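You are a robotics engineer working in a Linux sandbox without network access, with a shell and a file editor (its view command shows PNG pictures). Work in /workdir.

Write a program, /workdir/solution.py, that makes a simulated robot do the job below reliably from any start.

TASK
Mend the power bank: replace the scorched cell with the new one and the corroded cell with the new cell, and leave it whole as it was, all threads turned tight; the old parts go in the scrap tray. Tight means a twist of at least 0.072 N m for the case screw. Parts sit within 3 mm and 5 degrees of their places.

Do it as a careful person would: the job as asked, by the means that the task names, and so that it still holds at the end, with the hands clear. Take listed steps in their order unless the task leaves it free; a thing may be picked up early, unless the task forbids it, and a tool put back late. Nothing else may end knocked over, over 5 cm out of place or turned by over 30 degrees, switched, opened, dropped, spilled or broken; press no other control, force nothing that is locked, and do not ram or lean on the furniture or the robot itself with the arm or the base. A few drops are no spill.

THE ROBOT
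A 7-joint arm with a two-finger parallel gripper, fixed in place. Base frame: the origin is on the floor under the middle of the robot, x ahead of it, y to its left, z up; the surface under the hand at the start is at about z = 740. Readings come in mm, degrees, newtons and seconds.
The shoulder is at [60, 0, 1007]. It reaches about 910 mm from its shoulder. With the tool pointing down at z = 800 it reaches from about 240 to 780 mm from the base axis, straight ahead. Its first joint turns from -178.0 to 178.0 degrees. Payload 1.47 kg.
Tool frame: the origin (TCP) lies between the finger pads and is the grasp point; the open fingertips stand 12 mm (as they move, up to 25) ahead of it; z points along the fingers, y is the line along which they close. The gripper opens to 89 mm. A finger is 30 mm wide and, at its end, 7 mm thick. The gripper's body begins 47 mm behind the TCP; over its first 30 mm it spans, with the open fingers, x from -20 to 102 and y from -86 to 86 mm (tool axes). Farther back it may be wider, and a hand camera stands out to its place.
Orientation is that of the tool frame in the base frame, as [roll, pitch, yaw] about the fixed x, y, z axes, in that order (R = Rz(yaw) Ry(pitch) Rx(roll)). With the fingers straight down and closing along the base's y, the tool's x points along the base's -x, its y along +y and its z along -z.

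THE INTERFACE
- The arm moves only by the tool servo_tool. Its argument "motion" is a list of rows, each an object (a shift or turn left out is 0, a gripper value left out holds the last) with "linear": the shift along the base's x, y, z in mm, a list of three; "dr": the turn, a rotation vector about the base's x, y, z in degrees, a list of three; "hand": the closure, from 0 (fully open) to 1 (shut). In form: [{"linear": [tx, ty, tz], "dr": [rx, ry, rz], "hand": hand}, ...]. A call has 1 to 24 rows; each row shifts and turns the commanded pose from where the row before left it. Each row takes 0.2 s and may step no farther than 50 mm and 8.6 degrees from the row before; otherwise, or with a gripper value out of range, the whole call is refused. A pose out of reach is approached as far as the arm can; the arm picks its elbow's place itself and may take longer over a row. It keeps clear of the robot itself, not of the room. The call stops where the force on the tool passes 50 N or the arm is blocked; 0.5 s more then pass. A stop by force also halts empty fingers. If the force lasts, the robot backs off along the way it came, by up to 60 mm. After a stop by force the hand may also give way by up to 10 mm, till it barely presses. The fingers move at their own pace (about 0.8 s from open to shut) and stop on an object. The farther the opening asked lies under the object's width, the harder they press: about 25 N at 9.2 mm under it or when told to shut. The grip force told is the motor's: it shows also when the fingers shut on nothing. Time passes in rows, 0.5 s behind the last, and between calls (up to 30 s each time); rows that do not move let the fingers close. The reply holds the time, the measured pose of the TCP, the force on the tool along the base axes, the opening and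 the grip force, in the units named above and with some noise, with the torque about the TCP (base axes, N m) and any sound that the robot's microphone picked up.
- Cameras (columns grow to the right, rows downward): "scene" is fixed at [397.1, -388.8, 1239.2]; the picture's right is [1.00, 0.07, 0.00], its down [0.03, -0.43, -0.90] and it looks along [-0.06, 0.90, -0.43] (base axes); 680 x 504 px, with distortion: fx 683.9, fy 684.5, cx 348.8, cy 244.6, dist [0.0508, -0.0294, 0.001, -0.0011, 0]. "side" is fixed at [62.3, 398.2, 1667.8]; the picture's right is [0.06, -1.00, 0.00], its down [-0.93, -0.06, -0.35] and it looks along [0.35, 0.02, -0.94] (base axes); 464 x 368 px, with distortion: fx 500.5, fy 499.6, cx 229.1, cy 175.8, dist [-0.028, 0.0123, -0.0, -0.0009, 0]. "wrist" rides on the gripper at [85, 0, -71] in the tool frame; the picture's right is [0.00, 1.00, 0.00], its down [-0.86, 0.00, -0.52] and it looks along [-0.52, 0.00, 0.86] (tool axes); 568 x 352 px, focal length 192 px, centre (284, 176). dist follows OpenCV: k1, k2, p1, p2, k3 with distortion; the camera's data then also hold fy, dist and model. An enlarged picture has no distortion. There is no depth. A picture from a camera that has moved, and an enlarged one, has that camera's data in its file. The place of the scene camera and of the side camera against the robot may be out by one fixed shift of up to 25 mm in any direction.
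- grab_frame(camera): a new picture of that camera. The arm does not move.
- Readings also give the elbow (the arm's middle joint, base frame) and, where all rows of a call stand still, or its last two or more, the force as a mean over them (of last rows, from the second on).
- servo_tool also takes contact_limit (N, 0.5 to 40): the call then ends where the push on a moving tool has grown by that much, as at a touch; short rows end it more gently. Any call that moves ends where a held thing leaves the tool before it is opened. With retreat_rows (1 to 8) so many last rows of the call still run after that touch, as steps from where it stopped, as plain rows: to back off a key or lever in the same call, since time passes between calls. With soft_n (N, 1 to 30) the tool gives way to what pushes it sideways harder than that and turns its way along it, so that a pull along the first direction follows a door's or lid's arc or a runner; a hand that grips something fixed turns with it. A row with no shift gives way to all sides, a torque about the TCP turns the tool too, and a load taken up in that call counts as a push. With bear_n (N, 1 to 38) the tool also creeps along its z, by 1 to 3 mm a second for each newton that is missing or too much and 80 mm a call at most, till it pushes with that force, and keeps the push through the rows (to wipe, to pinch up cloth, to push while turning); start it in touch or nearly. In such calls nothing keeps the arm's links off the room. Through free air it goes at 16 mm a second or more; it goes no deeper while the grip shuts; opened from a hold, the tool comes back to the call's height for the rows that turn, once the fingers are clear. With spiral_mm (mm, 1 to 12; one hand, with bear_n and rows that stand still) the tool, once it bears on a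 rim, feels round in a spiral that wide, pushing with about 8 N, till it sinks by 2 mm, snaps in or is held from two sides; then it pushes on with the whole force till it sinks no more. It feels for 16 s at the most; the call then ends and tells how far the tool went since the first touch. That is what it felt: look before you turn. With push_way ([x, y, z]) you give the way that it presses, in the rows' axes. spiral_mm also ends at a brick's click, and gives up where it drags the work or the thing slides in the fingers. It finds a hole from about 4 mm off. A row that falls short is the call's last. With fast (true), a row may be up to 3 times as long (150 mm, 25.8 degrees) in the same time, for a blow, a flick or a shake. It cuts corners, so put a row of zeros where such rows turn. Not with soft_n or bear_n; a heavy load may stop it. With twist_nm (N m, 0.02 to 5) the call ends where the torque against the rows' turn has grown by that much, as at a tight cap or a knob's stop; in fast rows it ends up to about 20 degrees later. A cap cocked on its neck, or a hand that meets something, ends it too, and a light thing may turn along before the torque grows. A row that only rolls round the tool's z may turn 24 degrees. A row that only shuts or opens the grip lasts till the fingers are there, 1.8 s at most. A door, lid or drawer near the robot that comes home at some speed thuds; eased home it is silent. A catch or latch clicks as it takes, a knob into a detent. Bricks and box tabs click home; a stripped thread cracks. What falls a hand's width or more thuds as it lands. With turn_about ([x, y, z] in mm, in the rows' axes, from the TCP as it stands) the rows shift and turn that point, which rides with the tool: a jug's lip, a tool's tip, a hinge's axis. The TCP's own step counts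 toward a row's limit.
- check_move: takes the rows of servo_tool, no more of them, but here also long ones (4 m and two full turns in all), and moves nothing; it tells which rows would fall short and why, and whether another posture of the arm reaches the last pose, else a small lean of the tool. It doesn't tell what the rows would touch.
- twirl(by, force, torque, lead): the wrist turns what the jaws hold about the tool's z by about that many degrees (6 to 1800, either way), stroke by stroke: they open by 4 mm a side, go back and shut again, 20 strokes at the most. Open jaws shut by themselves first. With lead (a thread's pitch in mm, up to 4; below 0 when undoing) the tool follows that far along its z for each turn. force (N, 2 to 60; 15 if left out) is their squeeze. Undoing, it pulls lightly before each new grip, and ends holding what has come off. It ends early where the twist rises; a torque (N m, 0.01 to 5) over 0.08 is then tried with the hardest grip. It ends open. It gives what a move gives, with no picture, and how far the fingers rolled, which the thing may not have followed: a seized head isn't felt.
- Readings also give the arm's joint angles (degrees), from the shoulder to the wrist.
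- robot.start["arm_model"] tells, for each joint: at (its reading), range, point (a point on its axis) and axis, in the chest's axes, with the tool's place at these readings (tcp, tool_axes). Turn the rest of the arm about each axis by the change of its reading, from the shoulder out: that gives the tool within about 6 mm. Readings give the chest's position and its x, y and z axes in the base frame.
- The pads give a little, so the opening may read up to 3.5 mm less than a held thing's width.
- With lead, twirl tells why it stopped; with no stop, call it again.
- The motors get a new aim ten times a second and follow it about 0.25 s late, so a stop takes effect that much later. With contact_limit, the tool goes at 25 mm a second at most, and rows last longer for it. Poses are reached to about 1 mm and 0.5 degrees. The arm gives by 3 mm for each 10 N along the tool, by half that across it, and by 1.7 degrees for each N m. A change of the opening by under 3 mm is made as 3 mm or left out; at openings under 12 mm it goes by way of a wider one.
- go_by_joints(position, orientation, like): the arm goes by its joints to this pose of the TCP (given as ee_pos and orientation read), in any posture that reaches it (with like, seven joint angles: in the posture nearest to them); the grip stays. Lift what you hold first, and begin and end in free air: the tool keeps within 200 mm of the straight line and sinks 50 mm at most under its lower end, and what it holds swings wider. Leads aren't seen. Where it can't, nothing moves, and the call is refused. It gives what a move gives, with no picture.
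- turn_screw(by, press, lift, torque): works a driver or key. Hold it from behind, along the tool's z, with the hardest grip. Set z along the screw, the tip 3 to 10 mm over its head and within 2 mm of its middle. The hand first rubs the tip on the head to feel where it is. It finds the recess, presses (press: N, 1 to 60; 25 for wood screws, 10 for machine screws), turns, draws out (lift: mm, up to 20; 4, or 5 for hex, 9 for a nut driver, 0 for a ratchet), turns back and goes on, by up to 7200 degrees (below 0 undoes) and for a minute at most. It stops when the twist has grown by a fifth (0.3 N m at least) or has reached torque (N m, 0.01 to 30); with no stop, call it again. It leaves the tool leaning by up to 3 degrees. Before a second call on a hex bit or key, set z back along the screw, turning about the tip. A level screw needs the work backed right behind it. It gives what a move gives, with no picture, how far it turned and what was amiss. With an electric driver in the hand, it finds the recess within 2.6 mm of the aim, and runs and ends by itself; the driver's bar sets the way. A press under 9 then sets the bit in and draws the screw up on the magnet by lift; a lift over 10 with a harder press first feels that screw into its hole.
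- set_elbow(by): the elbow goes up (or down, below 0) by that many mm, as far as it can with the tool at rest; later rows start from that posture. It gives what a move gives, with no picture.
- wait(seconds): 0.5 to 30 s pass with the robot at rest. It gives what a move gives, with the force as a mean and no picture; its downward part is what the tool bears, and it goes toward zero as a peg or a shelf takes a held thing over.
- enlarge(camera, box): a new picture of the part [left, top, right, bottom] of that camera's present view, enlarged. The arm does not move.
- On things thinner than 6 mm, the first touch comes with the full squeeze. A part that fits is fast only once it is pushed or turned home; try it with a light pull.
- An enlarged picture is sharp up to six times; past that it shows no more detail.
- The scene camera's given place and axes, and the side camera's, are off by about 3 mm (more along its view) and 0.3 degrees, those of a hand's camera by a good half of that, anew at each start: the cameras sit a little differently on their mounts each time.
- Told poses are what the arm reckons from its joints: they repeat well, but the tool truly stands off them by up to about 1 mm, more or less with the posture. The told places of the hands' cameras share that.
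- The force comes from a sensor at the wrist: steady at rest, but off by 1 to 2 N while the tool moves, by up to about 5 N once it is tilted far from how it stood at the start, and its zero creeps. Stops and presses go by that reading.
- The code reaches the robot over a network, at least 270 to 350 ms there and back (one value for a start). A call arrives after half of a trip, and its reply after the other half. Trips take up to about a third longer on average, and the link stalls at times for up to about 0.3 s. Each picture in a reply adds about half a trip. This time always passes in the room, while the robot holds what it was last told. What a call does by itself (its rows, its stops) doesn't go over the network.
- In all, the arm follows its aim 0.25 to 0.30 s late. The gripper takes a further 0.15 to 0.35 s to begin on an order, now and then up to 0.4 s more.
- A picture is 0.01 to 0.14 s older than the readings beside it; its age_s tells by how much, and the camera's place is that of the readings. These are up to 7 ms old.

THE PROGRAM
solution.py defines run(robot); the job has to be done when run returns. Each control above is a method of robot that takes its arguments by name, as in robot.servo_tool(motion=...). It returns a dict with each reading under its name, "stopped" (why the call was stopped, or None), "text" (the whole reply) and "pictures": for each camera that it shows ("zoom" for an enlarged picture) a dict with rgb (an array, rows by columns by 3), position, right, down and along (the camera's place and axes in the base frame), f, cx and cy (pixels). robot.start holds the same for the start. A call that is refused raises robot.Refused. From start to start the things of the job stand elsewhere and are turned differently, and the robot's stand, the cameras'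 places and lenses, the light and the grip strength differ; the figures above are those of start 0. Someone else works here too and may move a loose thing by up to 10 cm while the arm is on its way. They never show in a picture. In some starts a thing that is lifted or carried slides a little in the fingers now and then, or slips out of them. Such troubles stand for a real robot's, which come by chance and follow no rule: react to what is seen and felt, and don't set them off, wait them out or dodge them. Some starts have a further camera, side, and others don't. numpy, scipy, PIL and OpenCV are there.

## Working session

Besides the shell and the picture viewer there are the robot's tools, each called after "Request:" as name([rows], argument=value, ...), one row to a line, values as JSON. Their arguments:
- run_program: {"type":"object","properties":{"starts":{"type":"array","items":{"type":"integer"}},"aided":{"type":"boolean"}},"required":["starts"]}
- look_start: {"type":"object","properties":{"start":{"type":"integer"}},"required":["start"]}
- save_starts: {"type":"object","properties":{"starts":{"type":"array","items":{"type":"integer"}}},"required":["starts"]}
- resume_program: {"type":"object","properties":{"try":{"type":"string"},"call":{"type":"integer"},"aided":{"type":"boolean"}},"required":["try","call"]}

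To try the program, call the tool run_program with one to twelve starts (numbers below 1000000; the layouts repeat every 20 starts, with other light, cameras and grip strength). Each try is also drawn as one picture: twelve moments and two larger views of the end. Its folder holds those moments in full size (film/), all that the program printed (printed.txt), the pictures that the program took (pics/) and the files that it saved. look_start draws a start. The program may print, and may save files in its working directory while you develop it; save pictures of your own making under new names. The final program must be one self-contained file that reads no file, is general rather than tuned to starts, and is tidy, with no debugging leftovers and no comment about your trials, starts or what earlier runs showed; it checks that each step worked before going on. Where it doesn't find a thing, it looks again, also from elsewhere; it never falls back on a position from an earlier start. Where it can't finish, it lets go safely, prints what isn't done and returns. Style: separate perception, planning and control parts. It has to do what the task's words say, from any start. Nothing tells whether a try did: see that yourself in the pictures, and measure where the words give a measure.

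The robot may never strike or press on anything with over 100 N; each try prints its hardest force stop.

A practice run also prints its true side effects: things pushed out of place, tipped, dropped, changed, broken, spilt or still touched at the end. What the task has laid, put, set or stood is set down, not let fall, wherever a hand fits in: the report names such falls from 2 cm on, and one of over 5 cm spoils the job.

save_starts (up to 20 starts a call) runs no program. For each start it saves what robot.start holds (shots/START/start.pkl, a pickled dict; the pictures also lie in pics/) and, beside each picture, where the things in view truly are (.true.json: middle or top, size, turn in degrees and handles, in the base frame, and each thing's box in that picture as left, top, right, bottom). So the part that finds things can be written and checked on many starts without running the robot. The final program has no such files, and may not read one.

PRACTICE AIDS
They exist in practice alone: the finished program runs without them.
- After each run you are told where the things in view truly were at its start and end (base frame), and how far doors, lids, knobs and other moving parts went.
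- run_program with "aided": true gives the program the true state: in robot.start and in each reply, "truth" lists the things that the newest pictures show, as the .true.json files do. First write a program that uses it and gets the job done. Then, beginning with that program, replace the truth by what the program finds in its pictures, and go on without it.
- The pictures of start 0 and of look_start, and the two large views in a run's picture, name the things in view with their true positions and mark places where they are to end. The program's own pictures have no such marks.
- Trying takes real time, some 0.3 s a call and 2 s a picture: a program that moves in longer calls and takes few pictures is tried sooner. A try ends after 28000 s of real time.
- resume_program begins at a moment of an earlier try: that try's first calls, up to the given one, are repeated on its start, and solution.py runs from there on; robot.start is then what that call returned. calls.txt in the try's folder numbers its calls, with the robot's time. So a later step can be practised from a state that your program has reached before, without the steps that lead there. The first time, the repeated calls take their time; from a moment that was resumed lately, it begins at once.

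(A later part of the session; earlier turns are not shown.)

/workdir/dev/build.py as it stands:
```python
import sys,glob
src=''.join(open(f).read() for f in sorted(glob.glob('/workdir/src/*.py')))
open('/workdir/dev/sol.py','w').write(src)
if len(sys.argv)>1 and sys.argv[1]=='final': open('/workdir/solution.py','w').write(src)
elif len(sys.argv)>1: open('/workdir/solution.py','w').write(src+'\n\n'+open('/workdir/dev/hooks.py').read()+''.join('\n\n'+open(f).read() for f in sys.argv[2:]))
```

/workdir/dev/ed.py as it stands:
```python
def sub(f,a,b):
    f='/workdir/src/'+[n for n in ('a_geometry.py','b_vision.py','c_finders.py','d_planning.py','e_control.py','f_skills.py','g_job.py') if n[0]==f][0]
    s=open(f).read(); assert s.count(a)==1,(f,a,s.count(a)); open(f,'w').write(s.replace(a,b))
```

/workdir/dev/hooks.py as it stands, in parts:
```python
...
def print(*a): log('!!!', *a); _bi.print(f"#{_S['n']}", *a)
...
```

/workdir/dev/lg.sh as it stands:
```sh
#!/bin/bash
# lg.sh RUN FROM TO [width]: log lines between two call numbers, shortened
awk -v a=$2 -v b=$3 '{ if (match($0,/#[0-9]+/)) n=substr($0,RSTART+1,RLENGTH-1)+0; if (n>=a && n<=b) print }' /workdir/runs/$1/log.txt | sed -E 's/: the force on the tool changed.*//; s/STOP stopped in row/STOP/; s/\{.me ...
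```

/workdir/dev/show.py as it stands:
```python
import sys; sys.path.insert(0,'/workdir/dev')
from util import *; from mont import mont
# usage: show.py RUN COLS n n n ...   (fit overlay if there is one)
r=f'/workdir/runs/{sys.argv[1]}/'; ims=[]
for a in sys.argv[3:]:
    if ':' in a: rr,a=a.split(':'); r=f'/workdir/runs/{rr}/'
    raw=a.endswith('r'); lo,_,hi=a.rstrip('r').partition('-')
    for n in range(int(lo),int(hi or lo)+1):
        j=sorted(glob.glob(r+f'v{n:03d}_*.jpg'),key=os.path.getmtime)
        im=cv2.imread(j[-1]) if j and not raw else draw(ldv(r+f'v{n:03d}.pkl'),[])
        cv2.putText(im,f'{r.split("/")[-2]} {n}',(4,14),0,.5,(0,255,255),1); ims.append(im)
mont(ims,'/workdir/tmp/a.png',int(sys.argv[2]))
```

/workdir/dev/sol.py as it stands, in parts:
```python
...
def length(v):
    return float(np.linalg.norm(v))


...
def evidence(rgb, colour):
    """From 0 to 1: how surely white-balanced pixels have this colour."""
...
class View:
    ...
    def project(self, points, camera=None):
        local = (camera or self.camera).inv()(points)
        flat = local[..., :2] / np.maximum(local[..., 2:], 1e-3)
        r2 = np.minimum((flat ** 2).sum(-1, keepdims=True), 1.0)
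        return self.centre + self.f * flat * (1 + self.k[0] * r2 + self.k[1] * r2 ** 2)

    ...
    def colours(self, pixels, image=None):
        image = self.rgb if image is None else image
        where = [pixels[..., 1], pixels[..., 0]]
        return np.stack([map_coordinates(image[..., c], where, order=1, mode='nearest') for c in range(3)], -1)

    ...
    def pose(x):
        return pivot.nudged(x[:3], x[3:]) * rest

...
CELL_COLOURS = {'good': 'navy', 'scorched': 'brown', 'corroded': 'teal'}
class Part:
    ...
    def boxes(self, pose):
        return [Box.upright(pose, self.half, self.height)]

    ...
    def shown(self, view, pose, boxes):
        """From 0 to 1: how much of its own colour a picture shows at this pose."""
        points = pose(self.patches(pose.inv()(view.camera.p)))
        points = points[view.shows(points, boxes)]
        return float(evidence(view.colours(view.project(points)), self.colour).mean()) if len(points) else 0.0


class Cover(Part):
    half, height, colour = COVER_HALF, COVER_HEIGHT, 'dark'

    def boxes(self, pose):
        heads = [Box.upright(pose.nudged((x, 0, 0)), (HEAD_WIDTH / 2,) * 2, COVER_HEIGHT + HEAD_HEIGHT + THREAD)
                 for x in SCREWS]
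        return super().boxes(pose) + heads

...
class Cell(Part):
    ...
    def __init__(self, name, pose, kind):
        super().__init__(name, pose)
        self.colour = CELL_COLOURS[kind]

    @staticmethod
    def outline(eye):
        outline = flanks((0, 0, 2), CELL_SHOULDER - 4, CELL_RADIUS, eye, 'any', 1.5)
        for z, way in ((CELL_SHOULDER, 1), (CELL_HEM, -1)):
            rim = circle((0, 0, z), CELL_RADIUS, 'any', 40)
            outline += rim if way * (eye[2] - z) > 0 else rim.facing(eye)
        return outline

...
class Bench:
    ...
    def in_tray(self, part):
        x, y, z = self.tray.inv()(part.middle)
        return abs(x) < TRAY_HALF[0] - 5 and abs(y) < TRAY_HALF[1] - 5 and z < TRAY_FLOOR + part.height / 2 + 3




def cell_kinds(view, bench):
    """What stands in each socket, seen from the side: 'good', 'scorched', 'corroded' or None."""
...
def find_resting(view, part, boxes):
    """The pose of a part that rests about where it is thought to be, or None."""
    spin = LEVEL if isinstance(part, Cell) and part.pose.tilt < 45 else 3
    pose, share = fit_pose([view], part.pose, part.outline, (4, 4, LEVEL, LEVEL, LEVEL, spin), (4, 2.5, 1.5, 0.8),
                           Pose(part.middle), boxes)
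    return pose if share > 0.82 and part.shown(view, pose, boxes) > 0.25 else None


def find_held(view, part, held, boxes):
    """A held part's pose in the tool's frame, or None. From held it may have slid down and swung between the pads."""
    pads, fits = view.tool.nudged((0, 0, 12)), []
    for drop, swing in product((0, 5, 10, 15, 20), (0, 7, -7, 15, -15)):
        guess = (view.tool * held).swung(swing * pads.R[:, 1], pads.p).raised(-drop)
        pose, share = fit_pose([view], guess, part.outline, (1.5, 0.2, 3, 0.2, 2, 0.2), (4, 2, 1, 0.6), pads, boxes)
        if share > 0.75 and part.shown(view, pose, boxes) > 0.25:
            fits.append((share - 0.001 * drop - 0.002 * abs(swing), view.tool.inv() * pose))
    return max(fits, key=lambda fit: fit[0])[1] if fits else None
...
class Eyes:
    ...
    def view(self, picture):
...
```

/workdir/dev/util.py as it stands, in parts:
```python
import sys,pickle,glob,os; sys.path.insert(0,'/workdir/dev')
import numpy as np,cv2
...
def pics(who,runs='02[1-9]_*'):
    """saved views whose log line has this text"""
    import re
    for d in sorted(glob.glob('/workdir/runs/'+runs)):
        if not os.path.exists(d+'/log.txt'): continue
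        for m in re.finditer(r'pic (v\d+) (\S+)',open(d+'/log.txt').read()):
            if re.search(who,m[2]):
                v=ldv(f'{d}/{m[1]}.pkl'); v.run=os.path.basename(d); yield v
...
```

```bash
cd /workdir && cat > /tmp/e.py <<'EOF'
import sys; sys.path.insert(0,'/workdir/dev')
from ed import sub
sub('c', """        return float(evidence(view.colours(view.project(points)), self.colour).mean()) if len(points) else 0.0
""", """        return float(evidence(view.colours(view.project(points)), self.colour).mean()) if len(points) else 0.0

    def looks_right(self, view, pose, boxes):
        return self.shown(view, pose, boxes) > 0.25
""")
sub('c', """        self.colour = CELL_COLOURS[kind]

    @staticmethod
    def outline(eye):
        outline = flanks""", """        self.colour = CELL_COLOURS[kind]

    def looks_right(self, view, pose, boxes):
        \"\"\"The dull sleeves of the old cells take on the colour of what is round them, so only a good one's counts.\"\"\"
        return self.colour != CELL_COLOURS['good'] or super().looks_right(view, pose, boxes)

    @staticmethod
    def outline(eye):
        outline = flanks""")
sub('c', "share > 0.82 and part.shown(view, pose, boxes) > 0.25", "share > 0.82 and part.looks_right(view, pose, boxes)")
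sub('c', "share > 0.75 and part.shown(view, pose, boxes) > 0.25", "share > 0.75 and part.looks_right(view, pose, boxes)")
sub('c', "+ part.height / 2 + 3\n\n\n\n\n", "+ part.height / 2 + 3\n\n\n")
EOF
python3 /tmp/e.py && python3 dev/build.py dev && cat > tmp/t6.py <<'EOF'
import sys,time; sys.path.insert(0,'/workdir/dev')
from util import *; from sol import *; import collections
B=collections.defaultdict(list)
for v in pics('^sight','02[127]_*'):
    c=[p for p in v.bench.parts if not isinstance(p,Driver) and p.name!='cell']
    gap=2*min(abs(v.boxes[2].low[1]),abs(v.boxes[2].high[1]))
    c=[p for p in c if isinstance(p,Cover)] if gap>40 or 'cover' in v.who else [p for p in c if isinstance(p,Board)] if gap<27 else [p for p in c if isinstance(p,Cell)]
    part=min(c,key=lambda p:length((p.middle-v.tool.p)[:2])); boxes=v.bench.boxes(part)
    r=find_resting(v,part,boxes)
    if r is None: print(v.run,v.name,v.who,part.name,'NONE')
    else: B[part.name,v.who].append(length(r.p-part.pose.p))
for k,d in B.items(): print(k,len(d),np.percentile(d,[0,50,100]))
EOF
python3 tmp/t6.py
```

```text
022_start20 v025 sight<pick<mount new cell NONE
('cover', 'sight<pick<park') 27 [0.14 0.44 1.27]
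('cover', 'sight<put<park') 27 [0.04 0.33 0.71]
('board', 'sight<pick<park') 27 [0.11 0.4  1.  ]
('board', 'sight<put<park') 27 [0.04 0.31 0.92]
('scorched cell', 'sight<pick<scrap') 26 [0.13 0.35 0.72]
('scorched cell', 'sight<put<scrap') 22 [0.18 0.57 1.05]
('new cell', 'sight<pick<mount') 31 [0.17 0.65 4.5 ]
('new cell', 'sight<put<mount') 29 [0.07 0.62 1.47]
('corroded cell', 'sight<pick<scrap') 20 [0.04 0.37 0.84]
('corroded cell', 'sight<put<scrap') 19 [0.08 0.5  1.19]
('board', 'sight<pick<mount') 9 [0.14 0.22 0.28]
('board', 'sight<put<mount') 8 [0.07 0.41 0.55]
('cover', 'sight<pick<mount') 8 [0.05 0.2  0.5 ]
('cover', 'sight<put<mount') 7 [0.17 0.3  1.03]
('cover', 'sight<look_at_cover<do_up') 7 [0.1  0.36 0.47]
('cover', 'sight<look_at_cover<with_driver') 7 [0.22 0.43 1.64]
('cover', 'sight<look_at_cover<check') 5 [0.22 0.49 0.93]
('cover', 'sight<look_at_cover<by_hand') 2 [0.23 0.27 0.31]
```

Request:
run_program(starts=[47,48,49,50,51,52,53,54,55,56,57,58])

```text
start 47: the program ran to its end; ended at 977 s after 426 calls; force stops 0; side effects: none; picture: runs/028_start47/film.png
truly, at the start (base frame, mm): lower case middle [449.0, 223.0, 789.0], turned -45.0 degrees; circuit board middle [449.0, 223.0, 824.0], turned -45.0 degrees; top cover middle [449.0, 223.0, 808.0], turned -45.0 degrees; cell middle [585.0, 47.0, 776.0], turned -45.0 degrees; cell middle [627.0, 5.0, 776.0], turned -45.0 degrees; case screw middle [407.0, 265.0, 833.0], turned -45.0 degrees; scrap tray top [284.0, 467.0, 742.0], turned -81.0 degrees; scrap tray middle [284.0, 467.0, 755.0], turned -81.0 degrees
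truly, at the end (base frame, mm): lower case middle [450.0, 223.0, 789.0], turned -45.0 degrees; circuit board middle [450.0, 222.0, 824.0], turned -45.0 degrees; top cover middle [450.0, 222.0, 808.0], turned -45.0 degrees; cell middle [435.0, 237.0, 782.0], turned -46.0 degrees; cell middle [464.0, 207.0, 782.0], turned -46.0 degrees; case screw middle [408.0, 265.0, 833.0], turned 173.0 degrees; case screw middle [492.0, 181.0, 833.0], turned 165.0 degrees; scorched cell middle [280.0, 492.0, 774.0], turned -45.0 degrees; corroded cell middle [287.0, 449.0, 774.0], turned -45.0 degrees; scrap tray top [284.0, 467.0, 742.0], turned -81.0 degrees; stubby screwdriver middle [650.0, 71.0, 792.0], turned 28.0 degrees; scrap tray middle [284.0, 467.0, 755.0], turned -81.0 degrees; leaflet middle [589.0, 504.0, 873.0], turned -39.0 degrees

start 48: the program ran to its end; ended at 954 s after 424 calls; force stops 0; side effects: none; picture: runs/028_start48/film.png
truly, at the start (base frame, mm): lower case middle [520.0, 223.0, 789.0], turned -45.0 degrees; top cover middle [520.0, 223.0, 808.0], turned -45.0 degrees; cell middle [655.0, 47.0, 776.0], turned -45.0 degrees; cell middle [698.0, 5.0, 776.0], turned -45.0 degrees; case screw middle [478.0, 265.0, 833.0], turned -45.0 degrees; case screw middle [562.0, 181.0, 833.0], turned -45.0 degrees; scrap tray top [358.0, 298.0, 742.0], turned -69.0 degrees; scrap tray middle [358.0, 298.0, 755.0], turned -69.0 degrees
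truly, at the end (base frame, mm): lower case middle [520.0, 222.0, 789.0], turned -45.0 degrees; circuit board middle [520.0, 222.0, 824.0], turned -45.0 degrees; top cover middle [521.0, 222.0, 808.0], turned -45.0 degrees; cell middle [505.0, 237.0, 782.0], turned -45.0 degrees; cell middle [535.0, 207.0, 782.0], turned -46.0 degrees; case screw middle [478.0, 265.0, 833.0], turned 170.0 degrees; case screw middle [562.0, 180.0, 833.0], turned 171.0 degrees; scorched cell middle [351.0, 318.0, 774.0], turned -45.0 degrees; corroded cell middle [366.0, 277.0, 774.0], turned -46.0 degrees; scrap tray top [358.0, 298.0, 742.0], turned -69.0 degrees; scrap tray middle [358.0, 298.0, 755.0], turned -69.0 degrees; stubby screwdriver middle [719.0, 72.0, 792.0], turned -8.0 degrees; leaflet middle [789.0, 385.0, 873.0], turned -41.0 degrees

start 49: the program ran to its end; ended at 1037 s after 434 calls; force stops 0; side effects: none; picture: runs/028_start49/film.png
truly, at the start (base frame, mm): lower case middle [378.0, 293.0, 789.0], turned -45.0 degrees; circuit board middle [378.0, 293.0, 824.0], turned -45.0 degrees; top cover middle [378.0, 293.0, 808.0], turned -45.0 degrees; cell middle [514.0, 118.0, 776.0], turned -45.0 degrees; cell middle [557.0, 76.0, 776.0], turned -45.0 degrees; case screw middle [336.0, 335.0, 833.0], turned -45.0 degrees; case screw middle [420.0, 251.0, 833.0], turned -45.0 degrees; scrap tray top [171.0, 437.0, 742.0], turned -54.0 degrees; scrap tray middle [171.0, 437.0, 755.0], turned -54.0 degrees; leaflet middle [575.0, 559.0, 873.0], turned -61.0 degrees
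truly, at the end (base frame, mm): lower case middle [379.0, 294.0, 789.0], turned -45.0 degrees; circuit board middle [379.0, 294.0, 824.0], turned -45.0 degrees; top cover middle [379.0, 294.0, 808.0], turned -45.0 degrees; cell middle [363.0, 308.0, 782.0], turned -45.0 degrees; cell middle [394.0, 279.0, 782.0], turned -45.0 degrees; case screw middle [337.0, 336.0, 833.0], turned 167.0 degrees; case screw middle [421.0, 252.0, 833.0], turned 172.0 degrees; scorched cell middle [159.0, 452.0, 774.0], turned -45.0 degrees; corroded cell middle [185.0, 416.0, 774.0], turned -45.0 degrees; scrap tray top [171.0, 437.0, 742.0], turned -54.0 degrees; stubby screwdriver middle [578.0, 143.0, 792.0], turned -34.0 degrees; scrap tray middle [171.0, 437.0, 755.0], turned -54.0 degrees; leaflet middle [575.0, 559.0, 873.0], turned -61.0 degrees

start 50: the program ran to its end; ended at 407 s after 186 calls; force stops 0; side effects: none; picture: runs/028_start50/film.png
truly, at the start (base frame, mm): lower case middle [414.0, 399.0, 789.0], turned -45.0 degrees; circuit board middle [414.0, 399.0, 824.0], turned -45.0 degrees; top cover middle [414.0, 399.0, 808.0], turned -45.0 degrees; cell middle [549.0, 224.0, 776.0], turned -45.0 degrees; cell middle [592.0, 182.0, 776.0], turned -45.0 degrees; case screw middle [372.0, 442.0, 833.0], turned -45.0 degrees; case screw middle [456.0, 357.0, 833.0], turned -45.0 degrees; scrap tray top [331.0, 709.0, 742.0], turned -76.0 degrees; stubby screwdriver middle [613.0, 249.0, 792.0], turned -3.0 degrees; leaflet middle [641.0, 562.0, 873.0], turned -48.0 degrees
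truly, at the end (base frame, mm): lower case middle [414.0, 399.0, 789.0], turned -45.0 degrees; circuit board middle [444.0, 218.0, 748.0], turned -45.0 degrees; top cover middle [244.0, 443.0, 768.0], turned -45.0 degrees; cell middle [384.0, 429.0, 782.0], turned -45.0 degrees; cell middle [549.0, 224.0, 776.0], turned -45.0 degrees; cell middle [414.0, 399.0, 782.0], turned -45.0 degrees; cell middle [592.0, 182.0, 776.0], turned -45.0 degrees; cell middle [443.0, 369.0, 782.0], turned -45.0 degrees; case screw middle [201.0, 486.0, 793.0], turned -165.0 degrees; case screw middle [285.0, 402.0, 793.0], turned -167.0 degrees; scorched cell middle [305.0, 589.0, 748.0], turned -161.0 degrees; corroded cell middle [429.0, 384.0, 782.0], turned -45.0 degrees; scrap tray top [331.0, 709.0, 742.0], turned -76.0 degrees; scrap tray middle [331.0, 709.0, 755.0], turned -76.0 degrees; leaflet middle [641.0, 562.0, 873.0], turned -48.0 degrees
#172 The scorched cell: it slipped out of the fingers.
#184 Stopped: the scorched cell is not to be found. Not done: replacing the scorched cell, replacing the corroded cell, closing the case, tightening the screws, the last check.

start 51: the program ran to its end; ended at 1000 s after 437 calls; force stops 0; side effects: none; picture: runs/028_start51/film.png
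truly, at the start (base frame, mm): lower case middle [378.0, 293.0, 789.0], turned -45.0 degrees; circuit board middle [378.0, 293.0, 824.0], turned -45.0 degrees; top cover middle [378.0, 293.0, 808.0], turned -45.0 degrees; cell middle [514.0, 118.0, 776.0], turned -45.0 degrees; cell middle [557.0, 76.0, 776.0], turned -45.0 degrees; case screw middle [336.0, 335.0, 833.0], turned -45.0 degrees; case screw middle [420.0, 251.0, 833.0], turned -45.0 degrees; scrap tray top [282.0, 452.0, 742.0], turned -11.0 degrees; stubby screwdriver middle [578.0, 143.0, 792.0], turned -3.0 degrees
truly, at the end (base frame, mm): lower case middle [379.0, 294.0, 789.0], turned -45.0 degrees; circuit board middle [379.0, 294.0, 824.0], turned -45.0 degrees; top cover middle [378.0, 294.0, 808.0], turned -45.0 degrees; cell middle [364.0, 309.0, 782.0], turned -45.0 degrees; cell middle [393.0, 279.0, 782.0], turned -45.0 degrees; case screw middle [337.0, 336.0, 833.0], turned 171.0 degrees; case screw middle [421.0, 252.0, 833.0], turned 168.0 degrees; scorched cell middle [262.0, 456.0, 774.0], turned -45.0 degrees; corroded cell middle [306.0, 448.0, 774.0], turned -45.0 degrees; scrap tray top [282.0, 452.0, 742.0], turned -11.0 degrees; scrap tray middle [282.0, 452.0, 755.0], turned -11.0 degrees; stubby screwdriver middle [578.0, 143.0, 792.0], turned -3.0 degrees; leaflet middle [590.0, 459.0, 873.0], turned -37.0 degrees

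start 52: the program ran to its end; ended at 957 s after 418 calls; force stops 0; side effects: none; picture: runs/028_start52/film.png
truly, at the start (base frame, mm): lower case middle [425.0, -110.0, 789.0], turned -90.0 degrees; circuit board middle [425.0, -110.0, 824.0], turned -90.0 degrees; top cover middle [425.0, -110.0, 808.0], turned -90.0 degrees; cell middle [397.0, -330.0, 776.0], turned -90.0 degrees; cell middle [397.0, -390.0, 776.0], turned -90.0 degrees; case screw middle [425.0, -51.0, 833.0], turned -90.0 degrees; case screw middle [425.0, -170.0, 833.0], turned -90.0 degrees; scrap tray top [500.0, 202.0, 742.0], turned -118.0 degrees; stubby screwdriver middle [460.0, -357.0, 792.0], turned -48.0 degrees
truly, at the end (base frame, mm): lower case middle [425.0, -110.0, 789.0], turned -90.0 degrees; circuit board middle [425.0, -110.0, 824.0], turned -90.0 degrees; top cover middle [425.0, -111.0, 808.0], turned -90.0 degrees; cell middle [426.0, -89.0, 782.0], turned -90.0 degrees; cell middle [425.0, -131.0, 782.0], turned -90.0 degrees; case screw middle [425.0, -51.0, 833.0], turned 113.0 degrees; case screw middle [425.0, -170.0, 833.0], turned 125.0 degrees; scorched cell middle [511.0, 225.0, 774.0], turned -90.0 degrees; corroded cell middle [491.0, 186.0, 774.0], turned -81.0 degrees; scrap tray top [500.0, 202.0, 742.0], turned -118.0 degrees; stubby screwdriver middle [460.0, -358.0, 792.0], turned -55.0 degrees; leaflet middle [732.0, -102.0, 873.0], turned -86.0 degrees; scrap tray middle [500.0, 202.0, 755.0], turned -118.0 degrees

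start 53: the program ran to its end; ended at 573 s after 257 calls; force stops 0; side effects: none; picture: runs/028_start53/film.png
truly, at the start (base frame, mm): lower case middle [414.0, 258.0, 789.0], turned -45.0 degrees; circuit board middle [414.0, 258.0, 824.0], turned -45.0 degrees; top cover middle [414.0, 258.0, 808.0], turned -45.0 degrees; cell middle [549.0, 83.0, 776.0], turned -45.0 degrees; cell middle [592.0, 40.0, 776.0], turned -45.0 degrees; case screw middle [372.0, 300.0, 833.0], turned -45.0 degrees; case screw middle [456.0, 216.0, 833.0], turned -45.0 degrees; scrap tray top [167.0, 468.0, 742.0], turned -71.0 degrees; scrap tray middle [167.0, 468.0, 755.0], turned -71.0 degrees; leaflet middle [564.0, 481.0, 873.0], turned -32.0 degrees
truly, at the end (base frame, mm): lower case middle [414.0, 258.0, 789.0], turned -45.0 degrees; circuit board middle [490.0, 37.0, 748.0], turned -45.0 degrees; top cover middle [246.0, 304.0, 768.0], turned -45.0 degrees; cell middle [384.0, 288.0, 782.0], turned -45.0 degrees; cell middle [398.0, 273.0, 782.0], turned -45.0 degrees; cell middle [414.0, 258.0, 782.0], turned -45.0 degrees; cell middle [429.0, 243.0, 782.0], turned -45.0 degrees; cell middle [443.0, 228.0, 782.0], turned -45.0 degrees; case screw middle [204.0, 346.0, 793.0], turned -164.0 degrees; case screw middle [288.0, 261.0, 793.0], turned -165.0 degrees; scrap tray top [167.0, 468.0, 742.0], turned -71.0 degrees; stubby screwdriver middle [613.0, 108.0, 792.0], turned -3.0 degrees; leaflet middle [564.0, 481.0, 873.0], turned -32.0 degrees
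#244 The board: it is not where it was.
#255 Stopped: the board is not to be found. Not done: closing the case, tightening the screws, the last check.

start 54: the program ran to its end; ended at 429 s after 203 calls; force stops 0; side effects: none; picture: runs/028_start54/film.png
truly, at the start (base frame, mm): lower case middle [425.0, -160.0, 789.0], turned -90.0 degrees; circuit board middle [425.0, -160.0, 824.0], turned -90.0 degrees; top cover middle [425.0, -160.0, 808.0], turned -90.0 degrees; cell middle [397.0, -380.0, 776.0], turned -90.0 degrees; cell middle [397.0, -440.0, 776.0], turned -90.0 degrees; case screw middle [425.0, -101.0, 833.0], turned -90.0 degrees; case screw middle [425.0, -220.0, 833.0], turned -90.0 degrees; scrap tray top [352.0, 66.0, 742.0], turned -107.0 degrees; stubby screwdriver middle [460.0, -407.0, 792.0], turned -48.0 degrees; leaflet middle [637.0, -282.0, 873.0], turned -86.0 degrees
truly, at the end (base frame, mm): lower case middle [425.0, -160.0, 789.0], turned -90.0 degrees; circuit board middle [339.0, -102.0, 748.0], turned -90.0 degrees; top cover middle [323.0, -313.0, 768.0], turned -90.0 degrees; cell middle [425.0, -117.0, 782.0], turned -90.0 degrees; cell middle [368.0, -187.0, 762.0], turned -83.0 degrees; cell middle [425.0, -160.0, 782.0], turned -90.0 degrees; cell middle [397.0, -440.0, 776.0], turned -90.0 degrees; cell middle [425.0, -202.0, 782.0], turned -90.0 degrees; case screw middle [323.0, -253.0, 793.0], turned 151.0 degrees; case screw middle [323.0, -373.0, 793.0], turned 157.0 degrees; scorched cell middle [361.0, 88.0, 774.0], turned -90.0 degrees; corroded cell middle [425.0, -181.0, 782.0], turned -90.0 degrees; scrap tray top [352.0, 66.0, 742.0], turned -107.0 degrees; scrap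 tray middle [352.0, 66.0, 755.0], turned -107.0 degrees; stubby screwdriver middle [460.0, -407.0, 792.0], turned -48.0 degrees; leaflet middle [637.0, -282.0, 873.0], turned -86.0 degrees
#190 The new cell: it slipped out of the fingers.
#201 Stopped: the new cell is not to be found. Not done: replacing the scorched cell, replacing the corroded cell, closing the case, tightening the screws, the last check.

start 55: the program ran to its end; ended at 1022 s after 438 calls; force stops 0; side effects: none; picture: runs/028_start55/film.png
truly, at the start (base frame, mm): lower case middle [425.0, -10.0, 789.0], turned -90.0 degrees; circuit board middle [425.0, -10.0, 824.0], turned -90.0 degrees; top cover middle [425.0, -10.0, 808.0], turned -90.0 degrees; cell middle [397.0, -230.0, 776.0], turned -90.0 degrees; cell middle [397.0, -290.0, 776.0], turned -90.0 degrees; case screw middle [425.0, 49.0, 833.0], turned -90.0 degrees; case screw middle [425.0, -70.0, 833.0], turned -90.0 degrees; scrap tray top [530.0, 194.0, 742.0], turned -99.0 degrees; stubby screwdriver middle [460.0, -257.0, 792.0], turned -48.0 degrees
truly, at the end (base frame, mm): lower case middle [425.0, -10.0, 789.0], turned -90.0 degrees; circuit board middle [425.0, -10.0, 824.0], turned -90.0 degrees; top cover middle [425.0, -11.0, 808.0], turned -90.0 degrees; cell middle [425.0, 11.0, 782.0], turned -90.0 degrees; cell middle [426.0, -31.0, 782.0], turned -90.0 degrees; case screw middle [425.0, 49.0, 833.0], turned 122.0 degrees; case screw middle [425.0, -70.0, 833.0], turned 125.0 degrees; scorched cell middle [534.0, 214.0, 774.0], turned -90.0 degrees; corroded cell middle [527.0, 171.0, 774.0], turned -90.0 degrees; scrap tray top [530.0, 194.0, 742.0], turned -99.0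 degrees; stubby screwdriver middle [460.0, -257.0, 791.0], turned -84.0 degrees; scrap tray middle [530.0, 194.0, 755.0], turned -99.0 degrees; leaflet middle [727.0, 40.0, 873.0], turned -89.0 degrees

start 56: the program ran to its end; ended at 937 s after 422 calls; force stops 0; side effects: none; picture: runs/028_start56/film.png
truly, at the start (base frame, mm): lower case middle [484.0, 258.0, 789.0], turned -45.0 degrees; circuit board middle [484.0, 258.0, 824.0], turned -45.0 degrees; top cover middle [484.0, 258.0, 808.0], turned -45.0 degrees; cell middle [620.0, 83.0, 776.0], turned -45.0 degrees; cell middle [663.0, 40.0, 776.0], turned -45.0 degrees; case screw middle [442.0, 300.0, 833.0], turned -45.0 degrees; case screw middle [526.0, 216.0, 833.0], turned -45.0 degrees; scrap tray top [302.0, 343.0, 742.0], turned -51.0 degrees; stubby screwdriver middle [684.0, 107.0, 792.0], turned -3.0 degrees; scrap tray middle [302.0, 343.0, 755.0], turned -51.0 degrees; leaflet middle [683.0, 391.0, 873.0], turned -55.0 degrees
truly, at the end (base frame, mm): lower case middle [484.0, 257.0, 789.0], turned -45.0 degrees; circuit board middle [485.0, 257.0, 824.0], turned -45.0 degrees; top cover middle [485.0, 257.0, 808.0], turned -45.0 degrees; cell middle [470.0, 272.0, 782.0], turned -45.0 degrees; cell middle [500.0, 243.0, 782.0], turned -45.0 degrees; case screw middle [442.0, 299.0, 833.0], turned -167.0 degrees; case screw middle [526.0, 215.0, 833.0], turned -165.0 degrees; scorched cell middle [292.0, 355.0, 774.0], turned -57.0 degrees; corroded cell middle [316.0, 326.0, 774.0], turned -45.0 degrees; scrap tray top [302.0, 343.0, 742.0], turned -51.0 degrees; stubby screwdriver middle [405.0, 119.0, 754.0], turned -62.0 degrees; leaflet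 middle [683.0, 391.0, 873.0], turned -55.0 degrees; scrap tray middle [302.0, 343.0, 755.0], turned -51.0 degrees
#407 The screwdriver: its tip is not to be seen.
#420 Stopped: the screwdriver is not to be found. Not done: tightening the screws, the last check.

start 57: the program ran to its end; ended at 966 s after 420 calls; force stops 0; side effects: none; picture: runs/028_start57/film.png
truly, at the start (base frame, mm): lower case middle [378.0, 364.0, 789.0], turned -45.0 degrees; circuit board middle [378.0, 364.0, 824.0], turned -45.0 degrees; top cover middle [378.0, 364.0, 808.0], turned -45.0 degrees; cell middle [514.0, 189.0, 776.0], turned -45.0 degrees; cell middle [557.0, 146.0, 776.0], turned -45.0 degrees; case screw middle [336.0, 406.0, 833.0], turned -45.0 degrees; case screw middle [420.0, 322.0, 833.0], turned -45.0 degrees; scrap tray top [204.0, 578.0, 742.0], turned -77.0 degrees; scrap tray middle [204.0, 578.0, 755.0], turned -77.0 degrees
truly, at the end (base frame, mm): lower case middle [378.0, 365.0, 789.0], turned -45.0 degrees; circuit board middle [378.0, 365.0, 824.0], turned -45.0 degrees; top cover middle [379.0, 365.0, 808.0], turned -45.0 degrees; cell middle [363.0, 379.0, 782.0], turned -45.0 degrees; cell middle [394.0, 350.0, 782.0], turned -45.0 degrees; case screw middle [336.0, 407.0, 833.0], turned 166.0 degrees; case screw middle [420.0, 323.0, 833.0], turned 168.0 degrees; scorched cell middle [199.0, 599.0, 774.0], turned -45.0 degrees; corroded cell middle [210.0, 555.0, 774.0], turned -45.0 degrees; scrap tray top [204.0, 578.0, 742.0], turned -77.0 degrees; stubby screwdriver middle [578.0, 214.0, 792.0], turned -5.0 degrees; leaflet middle [514.0, 591.0, 873.0], turned -37.0 degrees; scrap tray middle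 [204.0, 578.0, 755.0], turned -77.0 degrees

start 58: the program ran to its end; ended at 938 s after 416 calls; force stops 0; side effects: none; picture: runs/028_start58/film.png
truly, at the start (base frame, mm): lower case middle [414.0, 329.0, 789.0], turned -45.0 degrees; circuit board middle [414.0, 329.0, 824.0], turned -45.0 degrees; top cover middle [414.0, 329.0, 808.0], turned -45.0 degrees; cell middle [549.0, 153.0, 776.0], turned -45.0 degrees; cell middle [592.0, 111.0, 776.0], turned -45.0 degrees; case screw middle [372.0, 371.0, 833.0], turned -45.0 degrees; case screw middle [456.0, 287.0, 833.0], turned -45.0 degrees; scrap tray top [303.0, 520.0, 742.0], turned -51.0 degrees; stubby screwdriver middle [613.0, 178.0, 792.0], turned -3.0 degrees
truly, at the end (base frame, mm): lower case middle [414.0, 329.0, 789.0], turned -45.0 degrees; circuit board middle [414.0, 329.0, 824.0], turned -45.0 degrees; top cover middle [415.0, 329.0, 808.0], turned -45.0 degrees; cell middle [400.0, 343.0, 782.0], turned -45.0 degrees; cell middle [430.0, 314.0, 782.0], turned -45.0 degrees; case screw middle [372.0, 371.0, 833.0], turned 169.0 degrees; case screw middle [456.0, 287.0, 833.0], turned 171.0 degrees; scorched cell middle [289.0, 534.0, 774.0], turned -45.0 degrees; corroded cell middle [317.0, 501.0, 774.0], turned -45.0 degrees; scrap tray top [303.0, 521.0, 742.0], turned -51.0 degrees; stubby screwdriver middle [613.0, 179.0, 791.0], turned -37.0 degrees; leaflet middle [580.0, 503.0, 873.0], turned -47.0 degrees; scrap tray middle [303.0, 521.0, 755.0], turned -51.0 degrees
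```

```bash
cd /workdir && dev/lg.sh 028_start56 385 412 200; echo; dev/lg.sh 028_start54 183 192 200; echo; dev/lg.sh 028_start50 165 174 200
```

```text
#385 862s go<look_at_driver<with_driver [250.01 -57.55 150.4] y90.4 t[0.2 -0.1] F [0. 0.6 0.3] Tz 0.0 g 54.1 0.1 
 #386 pic v049 look_at_driver<with_driver<do_up f 495
 > find_cap [245.82 33.88 89.98] y99.9 t[0. 0.]
#387 864s go<look_at_driver<with_driver [245.99 -51.54 150.7] y89.9 t[0.2 -0.1] F [0.3 0.4 0.3] Tz 0.01 g 54.1 0.0 
 #388 pic v050 look_at_driver<with_driver<do_up f 495
 > find_cap [246.13 33.63 89.98] y100.9 t[0. 0.]
 > choose_hold [('hold', array([0. , 2.8, 82.]), 0), '[250.17 27.44 3.98] y100.9 t[0. 0.]', '[1.14 0.29 106.] y179.7 t[0. 0.]']
#389 867s go<pick<with_driver [247.22 27.38 140.] y101.0 t[-0.1 0.3] F [0.1 0.5 0.2] Tz 0.01 g 54.1 0.0 
#390 868s pick<with_driver<do_up [247.22 27.24 140.1] y101.0 t[-0.1 0.3] F [0.1 0.6 0.1] Tz 0.0 g 54.1 0.0 
#391 872s pick<with_driver<do_up [247.78 26.81 88.8] y101.0 t[-0.1 0.3] F [0.1 0.5 0.] Tz 0.01 g 54.1 0.2 
#392 873s pick<with_driver<do_up [246.93 26.81 86.2] y101.0 t[-0. -0.4] F [0.1 0.6 -0.2] Tz 0.0 g 54.1 0.1 
#393 875s open<shut<grasp [247.08 26.81 86.5] y101.0 t[-0. -0.4] F [0.3 0.3 0.1] Tz 0.0 g 34.0 27.7 
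#394 877s rise<pick<with_driver [247.15 26.74 93.] y101.0 t[-0. -0.4] F [0.1 0.6 -1.] Tz 0.0 g 34.0 27.9 
#395 883s carry<measure_tip<with_driver [4.27 -71.73 124.3] y178.5 t[0.1 0.2] F [0.2 1.1 -0.8] Tz 0.01 g 34.0 28.0 
#396 886s carry<measure_tip<with_driver [1.74 -7.45 189.2] y179.5 t[0.1 2.2] F [-0.3 -9.5 1.7] Tz 0.03 g 34.0 28.3 
#397 888s feel<measure_tip<with_driver [1.74 -7.59 188.7] y179.5 t[0.1 2.6] F [-0.1 -2.3 -0.6] Tz 0.01 g 34.0 28.0 STOP 4
#398 889s rise<measure_tip<with_driver [1.88 -7.45 191.8] y179.5 t[0.1 2.7] F [-0. -2.4 -0.8] Tz 0.01 g 34.0 28.0 
 #399 pic v051 measure_tip<with_driver<do_up f 1149
 > find_tip None
#400 892s carry<measure_tip<with_driver [-4.48 -6.31 189.8] y179.4 t[-0.4 1.7] F [1.8 -10.2 2.1] Tz 0.04 g 34.3 27.8 
#401 894s feel<measure_tip<with_driver [-5.12 -7.09 187.8] y179.4 t[-0.2 2.] F [-0.2 -2.2 -0.8] Tz 0.01 g 34.3 27.6 STOP 6
#402 895s rise<measure_tip<with_driver [-4.91 -6.88 190.7] y179.4 t[-0.3 2.2] F [-0. -2.7 -1.5] Tz 0.01 g 34.3 27.8 
 #403 pic v052 measure_tip<with_driver<do_up f 1150
 > find_tip None
#404 898s carry<measure_tip<with_driver [8.31 -5.69 189.7] y179.6 t[0.3 1.7] F [-2.4 -9.5 0.8] Tz 0.04 g 34.3 28.2 
#405 899s feel<measure_tip<with_driver [8.38 -6.33 189.4] y179.6 t[0.1 1.9] F [0.1 -2.3 -0.5] Tz 0.02 g 34.3 27.7 STOP 4
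#406 901s rise<measure_tip<with_driver [8.1 -6.19 190.6] y179.6 t[0.2 2.1] F [0.1 -2.7 -1.5] Tz 0.01 g 34.3 27.9 
 #407 pic v053 measure_tip<with_driver<do_up f 1150
 > find_tip None
!!! The screwdriver: its tip is not to be seen.
#408 907s carry<let_go<with_driver [98.78 -98.23 99.] y179.6 t[0.4 1.2] F [-2.3 1.6 5.3] Tz -0.01 g 34.3 27.6 
#409 908s feel<let_go<with_driver [98.85 -98.86 99.] y179.6 t[0.4 1.2] F [-0.1 0.2 0.6] Tz 0.0 g 34.3 27.5 STOP 2
#410 910s open<let_go<with_driver [98.71 -98.72 99.] y179.6 t[0.1 1.6] F [-0.1 0.5 0.1] Tz 0.01 g 54.5 0.3 
#411 912s rise<let_go<with_driver [98.63 -99.64 145.5] y179.6 t[0.1 1.6] F [0.1 0.6 -0.2] Tz 0.0 g 54.5 0.1 
#412 914s go<hunt<with_driver [83.5 -97.36 190.5] y-179.9 t[-0. 0.1] F [0. 0.6 -0.1] Tz 0.0 g 88.8 0.1 

#183 388s go<pick<mount [219.89 -29.57 108.2] y-179.9 t[0.2 -0.2] F [0.2 -0.2 0.2] Tz 0.0 g 28.1 0.1 
 #184 pic v024 sight<pick<mount f 855
 fit find_resting<sight<pick ['v024'] x [0.92 0.03 0. -0. -0. 0.] share 1.00
 > fit_pose ['[220.12 -28.3 3.99] y-0.1 t[-0. -0.]', 1.0]
#185 389s pick<mount<replace [220.09 -27.67 108.6] y-179.9 t[0.2 -0.2] F [0.3 -0.1 0.1] Tz 0.0 g 28.1 0.1 
#186 392s pick<mount<replace [220.29 -27.87 76.7] y-180.0 t[0.2 -0.2] F [0.4 -0.1 0.2] Tz 0.01 g 28.1 0.0 
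#187 393s pick<mount<replace [219.49 -28.37 73.6] y179.5 t[-0.2 0.1] F [0.1 -0. -0.1] Tz 0.01 g 28.1 0.1 
#188 395s open<shut<grasp [219.49 -28.37 73.7] y179.5 t[-0.2 0.1] F [0.2 -0.1 0.1] Tz 0.0 g 16.1 28.3 
#189 396s rise<pick<mount [219.89 -28.17 81.2] y179.5 t[-0.2 0.1] F [0.3 0.1 -0.4] Tz 0.0 g 16.1 27.8 
#190 401s carry<mount<replace [-9.05 -57.47 111.8] y-180.0 t[-0.2 -0.] F [0.4 0.1 0.1] Tz 0.0 g 0.0 23.1 STOP 20: the held thing left the tool; the commanded pose is now the measured one 
!!! The new cell: it slipped out of the fingers.
#191 403s open<let_go<mount [-8.75 -57.07 111.9] y-180.0 t[-0.1 -0.] F [0.3 0.1 0.1] Tz 0.0 g 28.1 0.0 
#192 405s rise<let_go<mount [-8.65 -57.17 144.9] y-180.0 t[-0.2 -0.1] F [0.3 0.2 -0.1] Tz 0.0 g 28.1 0.1 

#165 362s go<pick<scrap [-18.28 0.04 117.3] y179.7 t[14.1 0.2] F [0.1 -0.4 0.1] Tz 0.0 g 28.7 0.0 
 #166 pic v020 sight<pick<scrap f 1031
 fit find_resting<sight<pick ['v020'] x [0.19 -0.23 0. -0. 0. -0.] share 0.99
 > fit_pose ['[-20.77 -0.45 10.] y-0.1 t[-0. 0.]', 0.9875]
#167 364s pick<scrap<replace [-18.28 0.04 117.6] y179.7 t[14.1 0.1] F [-0. -0.1 0.1] Tz 0.01 g 28.7 0.0 
#168 366s pick<scrap<replace [-17.57 -0.81 82.5] y179.7 t[14.1 0.2] F [0.1 -0.1 0.1] Tz 0.01 g 28.7 0.1 
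#169 367s pick<scrap<replace [-18.07 -0.45 79.7] y179.8 t[13.8 -0.2] F [-0.1 0.1 0.2] Tz 0.01 g 28.7 0.1 
#170 369s open<shut<grasp [-17.85 -0.67 79.7] y179.8 t[13.8 -0.1] F [0.1 -0.1 0.4] Tz 0.01 g 15.9 27.7 
#171 371s rise<pick<scrap [-18.14 -0.38 87.1] y179.8 t[13.7 -0.2] F [0.1 -0.1 -0.5] Tz 0.0 g 15.9 28.1 
#172 376s carry<scrap<replace [-187.2 54.59 111.2] y135.1 t[9.7 -9.6] F [-0.6 0.4 0.] Tz 0.0 g 0.0 22.4 STOP 24: the held thing left the tool; the commanded pose is now the measured one 
!!! The scorched cell: it slipped out of the fingers.
#173 378s open<let_go<scrap [-187.13 54.8 111.4] y135.1 t[9.6 -9.8] F [-0.2 0.1 0.3] Tz 0.0 g 28.1 0.1 
#174 380s rise<let_go<scrap [-187.2 54.45 145.4] y135.1 t[9.7 -9.9] F [-0. -0.1 0.1] Tz -0.01 g 28.1 0.0 
```

```bash
cd /workdir && for r in 028_start56 028_start54 028_start50 028_start53; do echo $r; grep -E "pic .*(hunt|measure_tip)" runs/$r/log.txt | tr '\n' ';'; echo; done
```

```text
028_start56
  #399 pic v051 measure_tip<with_driver<do_up f 1149;  #403 pic v052 measure_tip<with_driver<do_up f 1150;  #407 pic v053 measure_tip<with_driver<do_up f 1150;  #413 pic v054 hunt<with_driver<do_up f 192;  #416 pic v055 hunt<with_driver<do_up f 192;  #418 pic v056 hunt<with_driver<do_up f 192;  #420 pic v057 hunt<with_driver<do_up f 192;
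028_start54
  #194 pic v025 hunt<mount<replace f 192;  #197 pic v026 hunt<mount<replace f 192;  #199 pic v027 hunt<mount<replace f 192;  #201 pic v028 hunt<mount<replace f 192;
028_start50
  #177 pic v021 hunt<scrap<replace f 192;  #179 pic v022 hunt<scrap<replace f 192;  #182 pic v023 hunt<scrap<replace f 192;  #184 pic v024 hunt<scrap<replace f 192;
028_start53
  #248 pic v038 hunt<mount<close_case f 192;  #251 pic v039 hunt<mount<close_case f 192;  #253 pic v040 hunt<mount<close_case f 192;  #255 pic v041 hunt<mount<close_case f 192;
```

```bash
cd /workdir && for r in 47 48 49 51 52 55 57 58; do echo "== $r"; grep -E "find_cap" runs/028_start$r/log.txt | tr '\n' ' ' | sed 's/ > find_cap//g; s/t\[0. 0.\]//g'; echo; done; dev/lg.sh 028_start55 408 438 190
```

```text
== 47
  [245.45  33.77  90.  ] y102.0    [245.6   33.89  90.  ] y100.0    [248.25  33.82  90.  ] y100.0    [248.28  33.66  90.  ] y100.0  
== 48
  [245.49  33.89  89.99] y99.9    [245.84  33.93  89.99] y100.9    [245.57  34.29  89.99] y101.9    [245.56  34.27  89.99] y100.9  
== 49
  [245.67  32.92  89.99] y101.0    [245.81  32.6   89.99] y101.0    [245.69  34.27  89.99] y101.0    [245.87  34.45  89.99] y101.0  
== 51
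  [245.58  33.97  89.99] y101.0    [245.53  34.    89.99] y100.0    [246.18  34.37  89.99] y99.0    [246.09  34.39  89.99] y100.0  
== 52
  [245.44  33.47  89.99] y101.0    [245.3   33.71  89.99] y100.0    [245.83  34.19  89.99] y101.0    [245.68  34.32  89.99] y100.0  
== 55
  [245.88  33.64  89.99] y100.0    [245.99  33.81  89.99] y101.0    [244.67  35.49  89.99] y101.0    [244.51  35.51  89.99] y103.0  
== 57
  [245.44  34.07  89.98] y100.9    [245.51  33.84  89.98] y100.9    [245.69  34.01  89.98] y100.9    [245.51  34.07  89.98] y100.9  
== 58
  [245.5   34.16  89.98] y101.0    [245.15  34.07  89.98] y101.0    [244.3   35.87  89.98] y101.0    [244.34  35.84  89.98] y101.0  
#408 943s carry<measure_tip<with_driver [0.24 -3.24 189.2] y179.0 t[0.1 0.3] F [-0.5 -0.7 -0.2] Tz 0.01 g 33.9 27.9 
#409 949s feel<measure_tip<with_driver [0.34 -2.94 177.9] y179.5 t[0.1 0.2] F [-0.4 -0.6 1.1] Tz 0.0 g 33.9 27.9 STOP 23
#410 950s rise<measure_tip<with_driver [0.34 -2.84 180.6] y179.5 t[0.1 0.1] F [-0.3 -0.8 0.1] Tz 0.0 g 33.9 28.3 
 #411 pic v052 measure_tip<with_driver<do_up f 1150
 > find_tip [-0.8 3.25 81.89]
#412 957s carry<lower<with_driver [172.13 -10.2 123.5] y145.5 t[-0.1 0.1] F [-0.7 -1. -0.1] Tz 0.0 g 33.9 27.4 
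#413 960s carry<lower<with_driver [246.87 27.93 124.1] y101.0 t[-0. 0.2] F [-0.6 -0.6 -0.1] Tz 0.02 g 33.9 28.3 
#414 961s lower<with_driver<do_up [246.87 27.63 123.8] y101.0 t[-0. 0.2] F [-0.6 -0.8 -0.1] Tz 0.02 g 33.9 27.3 
#415 967s feel<lower<with_driver [246.37 27.24 95.9] y101.0 t[-0. 0.2] F [-0.5 -1.1 1.7] Tz 0.01 g 33.9 27.9 
#416 968s feel<lower<with_driver [246.37 27.24 95.9] y101.0 t[-0. 0.2] F [-0.4 -0.6 1.2] Tz 0.01 g 33.9 27.9 STOP 3
#417 969s rise<lower<with_driver [246.57 27.14 101.] y101.0 t[-0. 0.2] F [-0.5 -0.6 -0.2] Tz 0.0 g 33.9 28.4 
#418 975s carry<measure_tip<lower [-0.22 -61.84 126.] y179.4 t[-0. -0.1] F [-0.8 -0.8 0.] Tz 0.01 g 33.9 27.7 
#419 978s carry<measure_tip<lower [0.64 -3.14 189.8] y179.4 t[-0.1 -0.2] F [-0.9 -0.8 0.] Tz 0.0 g 33.9 28.3 
#420 984s feel<measure_tip<lower [0.24 -3.44 177.8] y179.4 t[-0.1 -0.2] F [-0.7 -0.5 1.2] Tz 0.0 g 33.9 27.5 STOP 22
#421 985s rise<measure_tip<lower [0.24 -3.54 180.7] y179.4 t[-0.1 -0.2] F [-0.4 -0.5 -0.1] Tz 0.0 g 33.9 28.7 
 #422 pic v053 measure_tip<lower<with_driver f 1149
 > find_tip [-0.6 3.03 81.81]
#423 992s carry<lower<with_driver [172.83 -9.8 123.6] y145.5 t[0.1 0.] F [-0.6 -0.7 0.] Tz 0.01 g 33.9 27.8 
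#424 995s carry<lower<with_driver [246.77 28.13 123.9] y101.2 t[0.2 0.1] F [-0.6 -0.7 -0.1] Tz 0.0 g 33.9 27.8 
#425 996s lower<with_driver<do_up [246.67 28.04 123.6] y100.7 t[0.2 0.1] F [-0.5 -0.6 0.3] Tz 0.0 g 33.9 28.5 
#426 1002s feel<lower<with_driver [247.07 27.93 95.6] y100.7 t[0.2 0.1] F [-0.5 -0.5 0.] Tz 0.02 g 33.9 28.0 
#427 1004s feel<lower<with_driver [247.57 27.73 88.2] y100.8 t[0.1 0.2] F [0.1 -1.4 -0.3] Tz 0.0 g 33.9 28.2 STOP 8
#428 1006s open<release<with_driver [247.37 27.73 88.8] y100.8 t[0.1 0.1] F [-0.5 -0.5 0.7] Tz 0.02 g 54.1 0.0 
#429 1008s rise<release<with_driver [246.67 27.74 140.6] y100.9 t[-0. -0.] F [-0.7 -0.7 0.4] Tz 0.0 g 54.1 0.0 
#430 1010s go<look_at_driver<with_driver [247.37 27.53 144.7] y100.8 t[0.1 0.] F [-0.5 -0.6 0.8] Tz 0.0 g 54.1 0.0 
#431 1012s go<look_at_driver<with_driver [249.89 -57.07 150.1] y90.1 t[0. -0.3] F [-0.6 -0.6 0.6] Tz 0.0 g 54.1 0.0 
 #432 pic v054 look_at_driver<with_driver<do_up f 496
 > find_cap [244.67 35.49 89.99] y101.0 t[0. 0.]
#433 1014s go<look_at_driver<with_driver [244.2 -49.56 150.6] y90.1 t[0. -0.3] F [-0.6 -0.7 0.5] Tz -0.01 g 54.1 0.0 
 #434 pic v055 look_at_driver<with_driver<do_up f 497
 > find_cap [244.51 35.51 89.99] y103.0 t[0. 0.]
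#435 1018s go<look_at_cover<check [0.39 -50.04 160.6] y89.5 t[-0. -0.1] F [-0.6 -0.3 0.7] Tz -0.01 g 54.1 0.1 
 #436 pic v056 sight<look_at_cover<check f 450
 fit find_resting<sight<look_at_cover ['v056'] x [0.2 0.02 -0. -0. -0. 0.26] share 1.00
 > fit_pose ['[0.99 0.34 40.] y-0.2 t[-0. -0.]', 1.0]
#437 1020s open<withdraw [0.49 -50.04 160.6] y89.5 t[-0. -0.1] F [-0.5 -0.4 0.6] Tz 0.0 g 65.9 0.1 
#438 1022s rise<withdraw [0.79 -50.24 229.8] y89.5 t[-0. -0.2] F [-0.4 -0.6 0.7] Tz 0.0 g 65.9 0.1 
END 1022.3
 part cover [425.2 -10.6 807.7] [0.99 0.34 40.] y-0.2 t[-0. -0.]
 part board [424.7 -10.2 823.2] [0.52 -0.16 76.01] y0.1 t[-0. 0.]
 part cell [424.9 32.6 782.2] [-42.29 0.09 10.] y-0.0 t[0. 0.]
 part scorched cell [533.7 214.4 774.2] [-223.94 109.07 2.] y-0.0 t[0. -0.]
 part cell [424.9 -9.8 782.2] [0.11 0.08 10.] y-0.0 t[0. 0.]
 part corroded cell [526.4 171.1 774.2] [-180.69 101.7 2.] y0.0 t[0. 0.]
 part cell [424.9 -52.2 782.2] [42.51 0.06 10.] y-0.0 t[0. 0.]
 part new cell [424.7 11.4 782.2] [-21.09 -0.11 10.01] y0.2 t[-0. -0.]
 part new cell [425.1 -31.1 782.2] [21.46 0.21 10.01] y0.1 t[-0. -0.]
 part screwdriver [452.6 -259.6 792.2] [249.99 27.53 3.99] y103.0 t[0. 0.]
```

```bash
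cd /workdir && python3 dev/show.py 028_start56 3 51r 54r 55r 028_start54:25r 26r 27r
```

```text
(no output)
```

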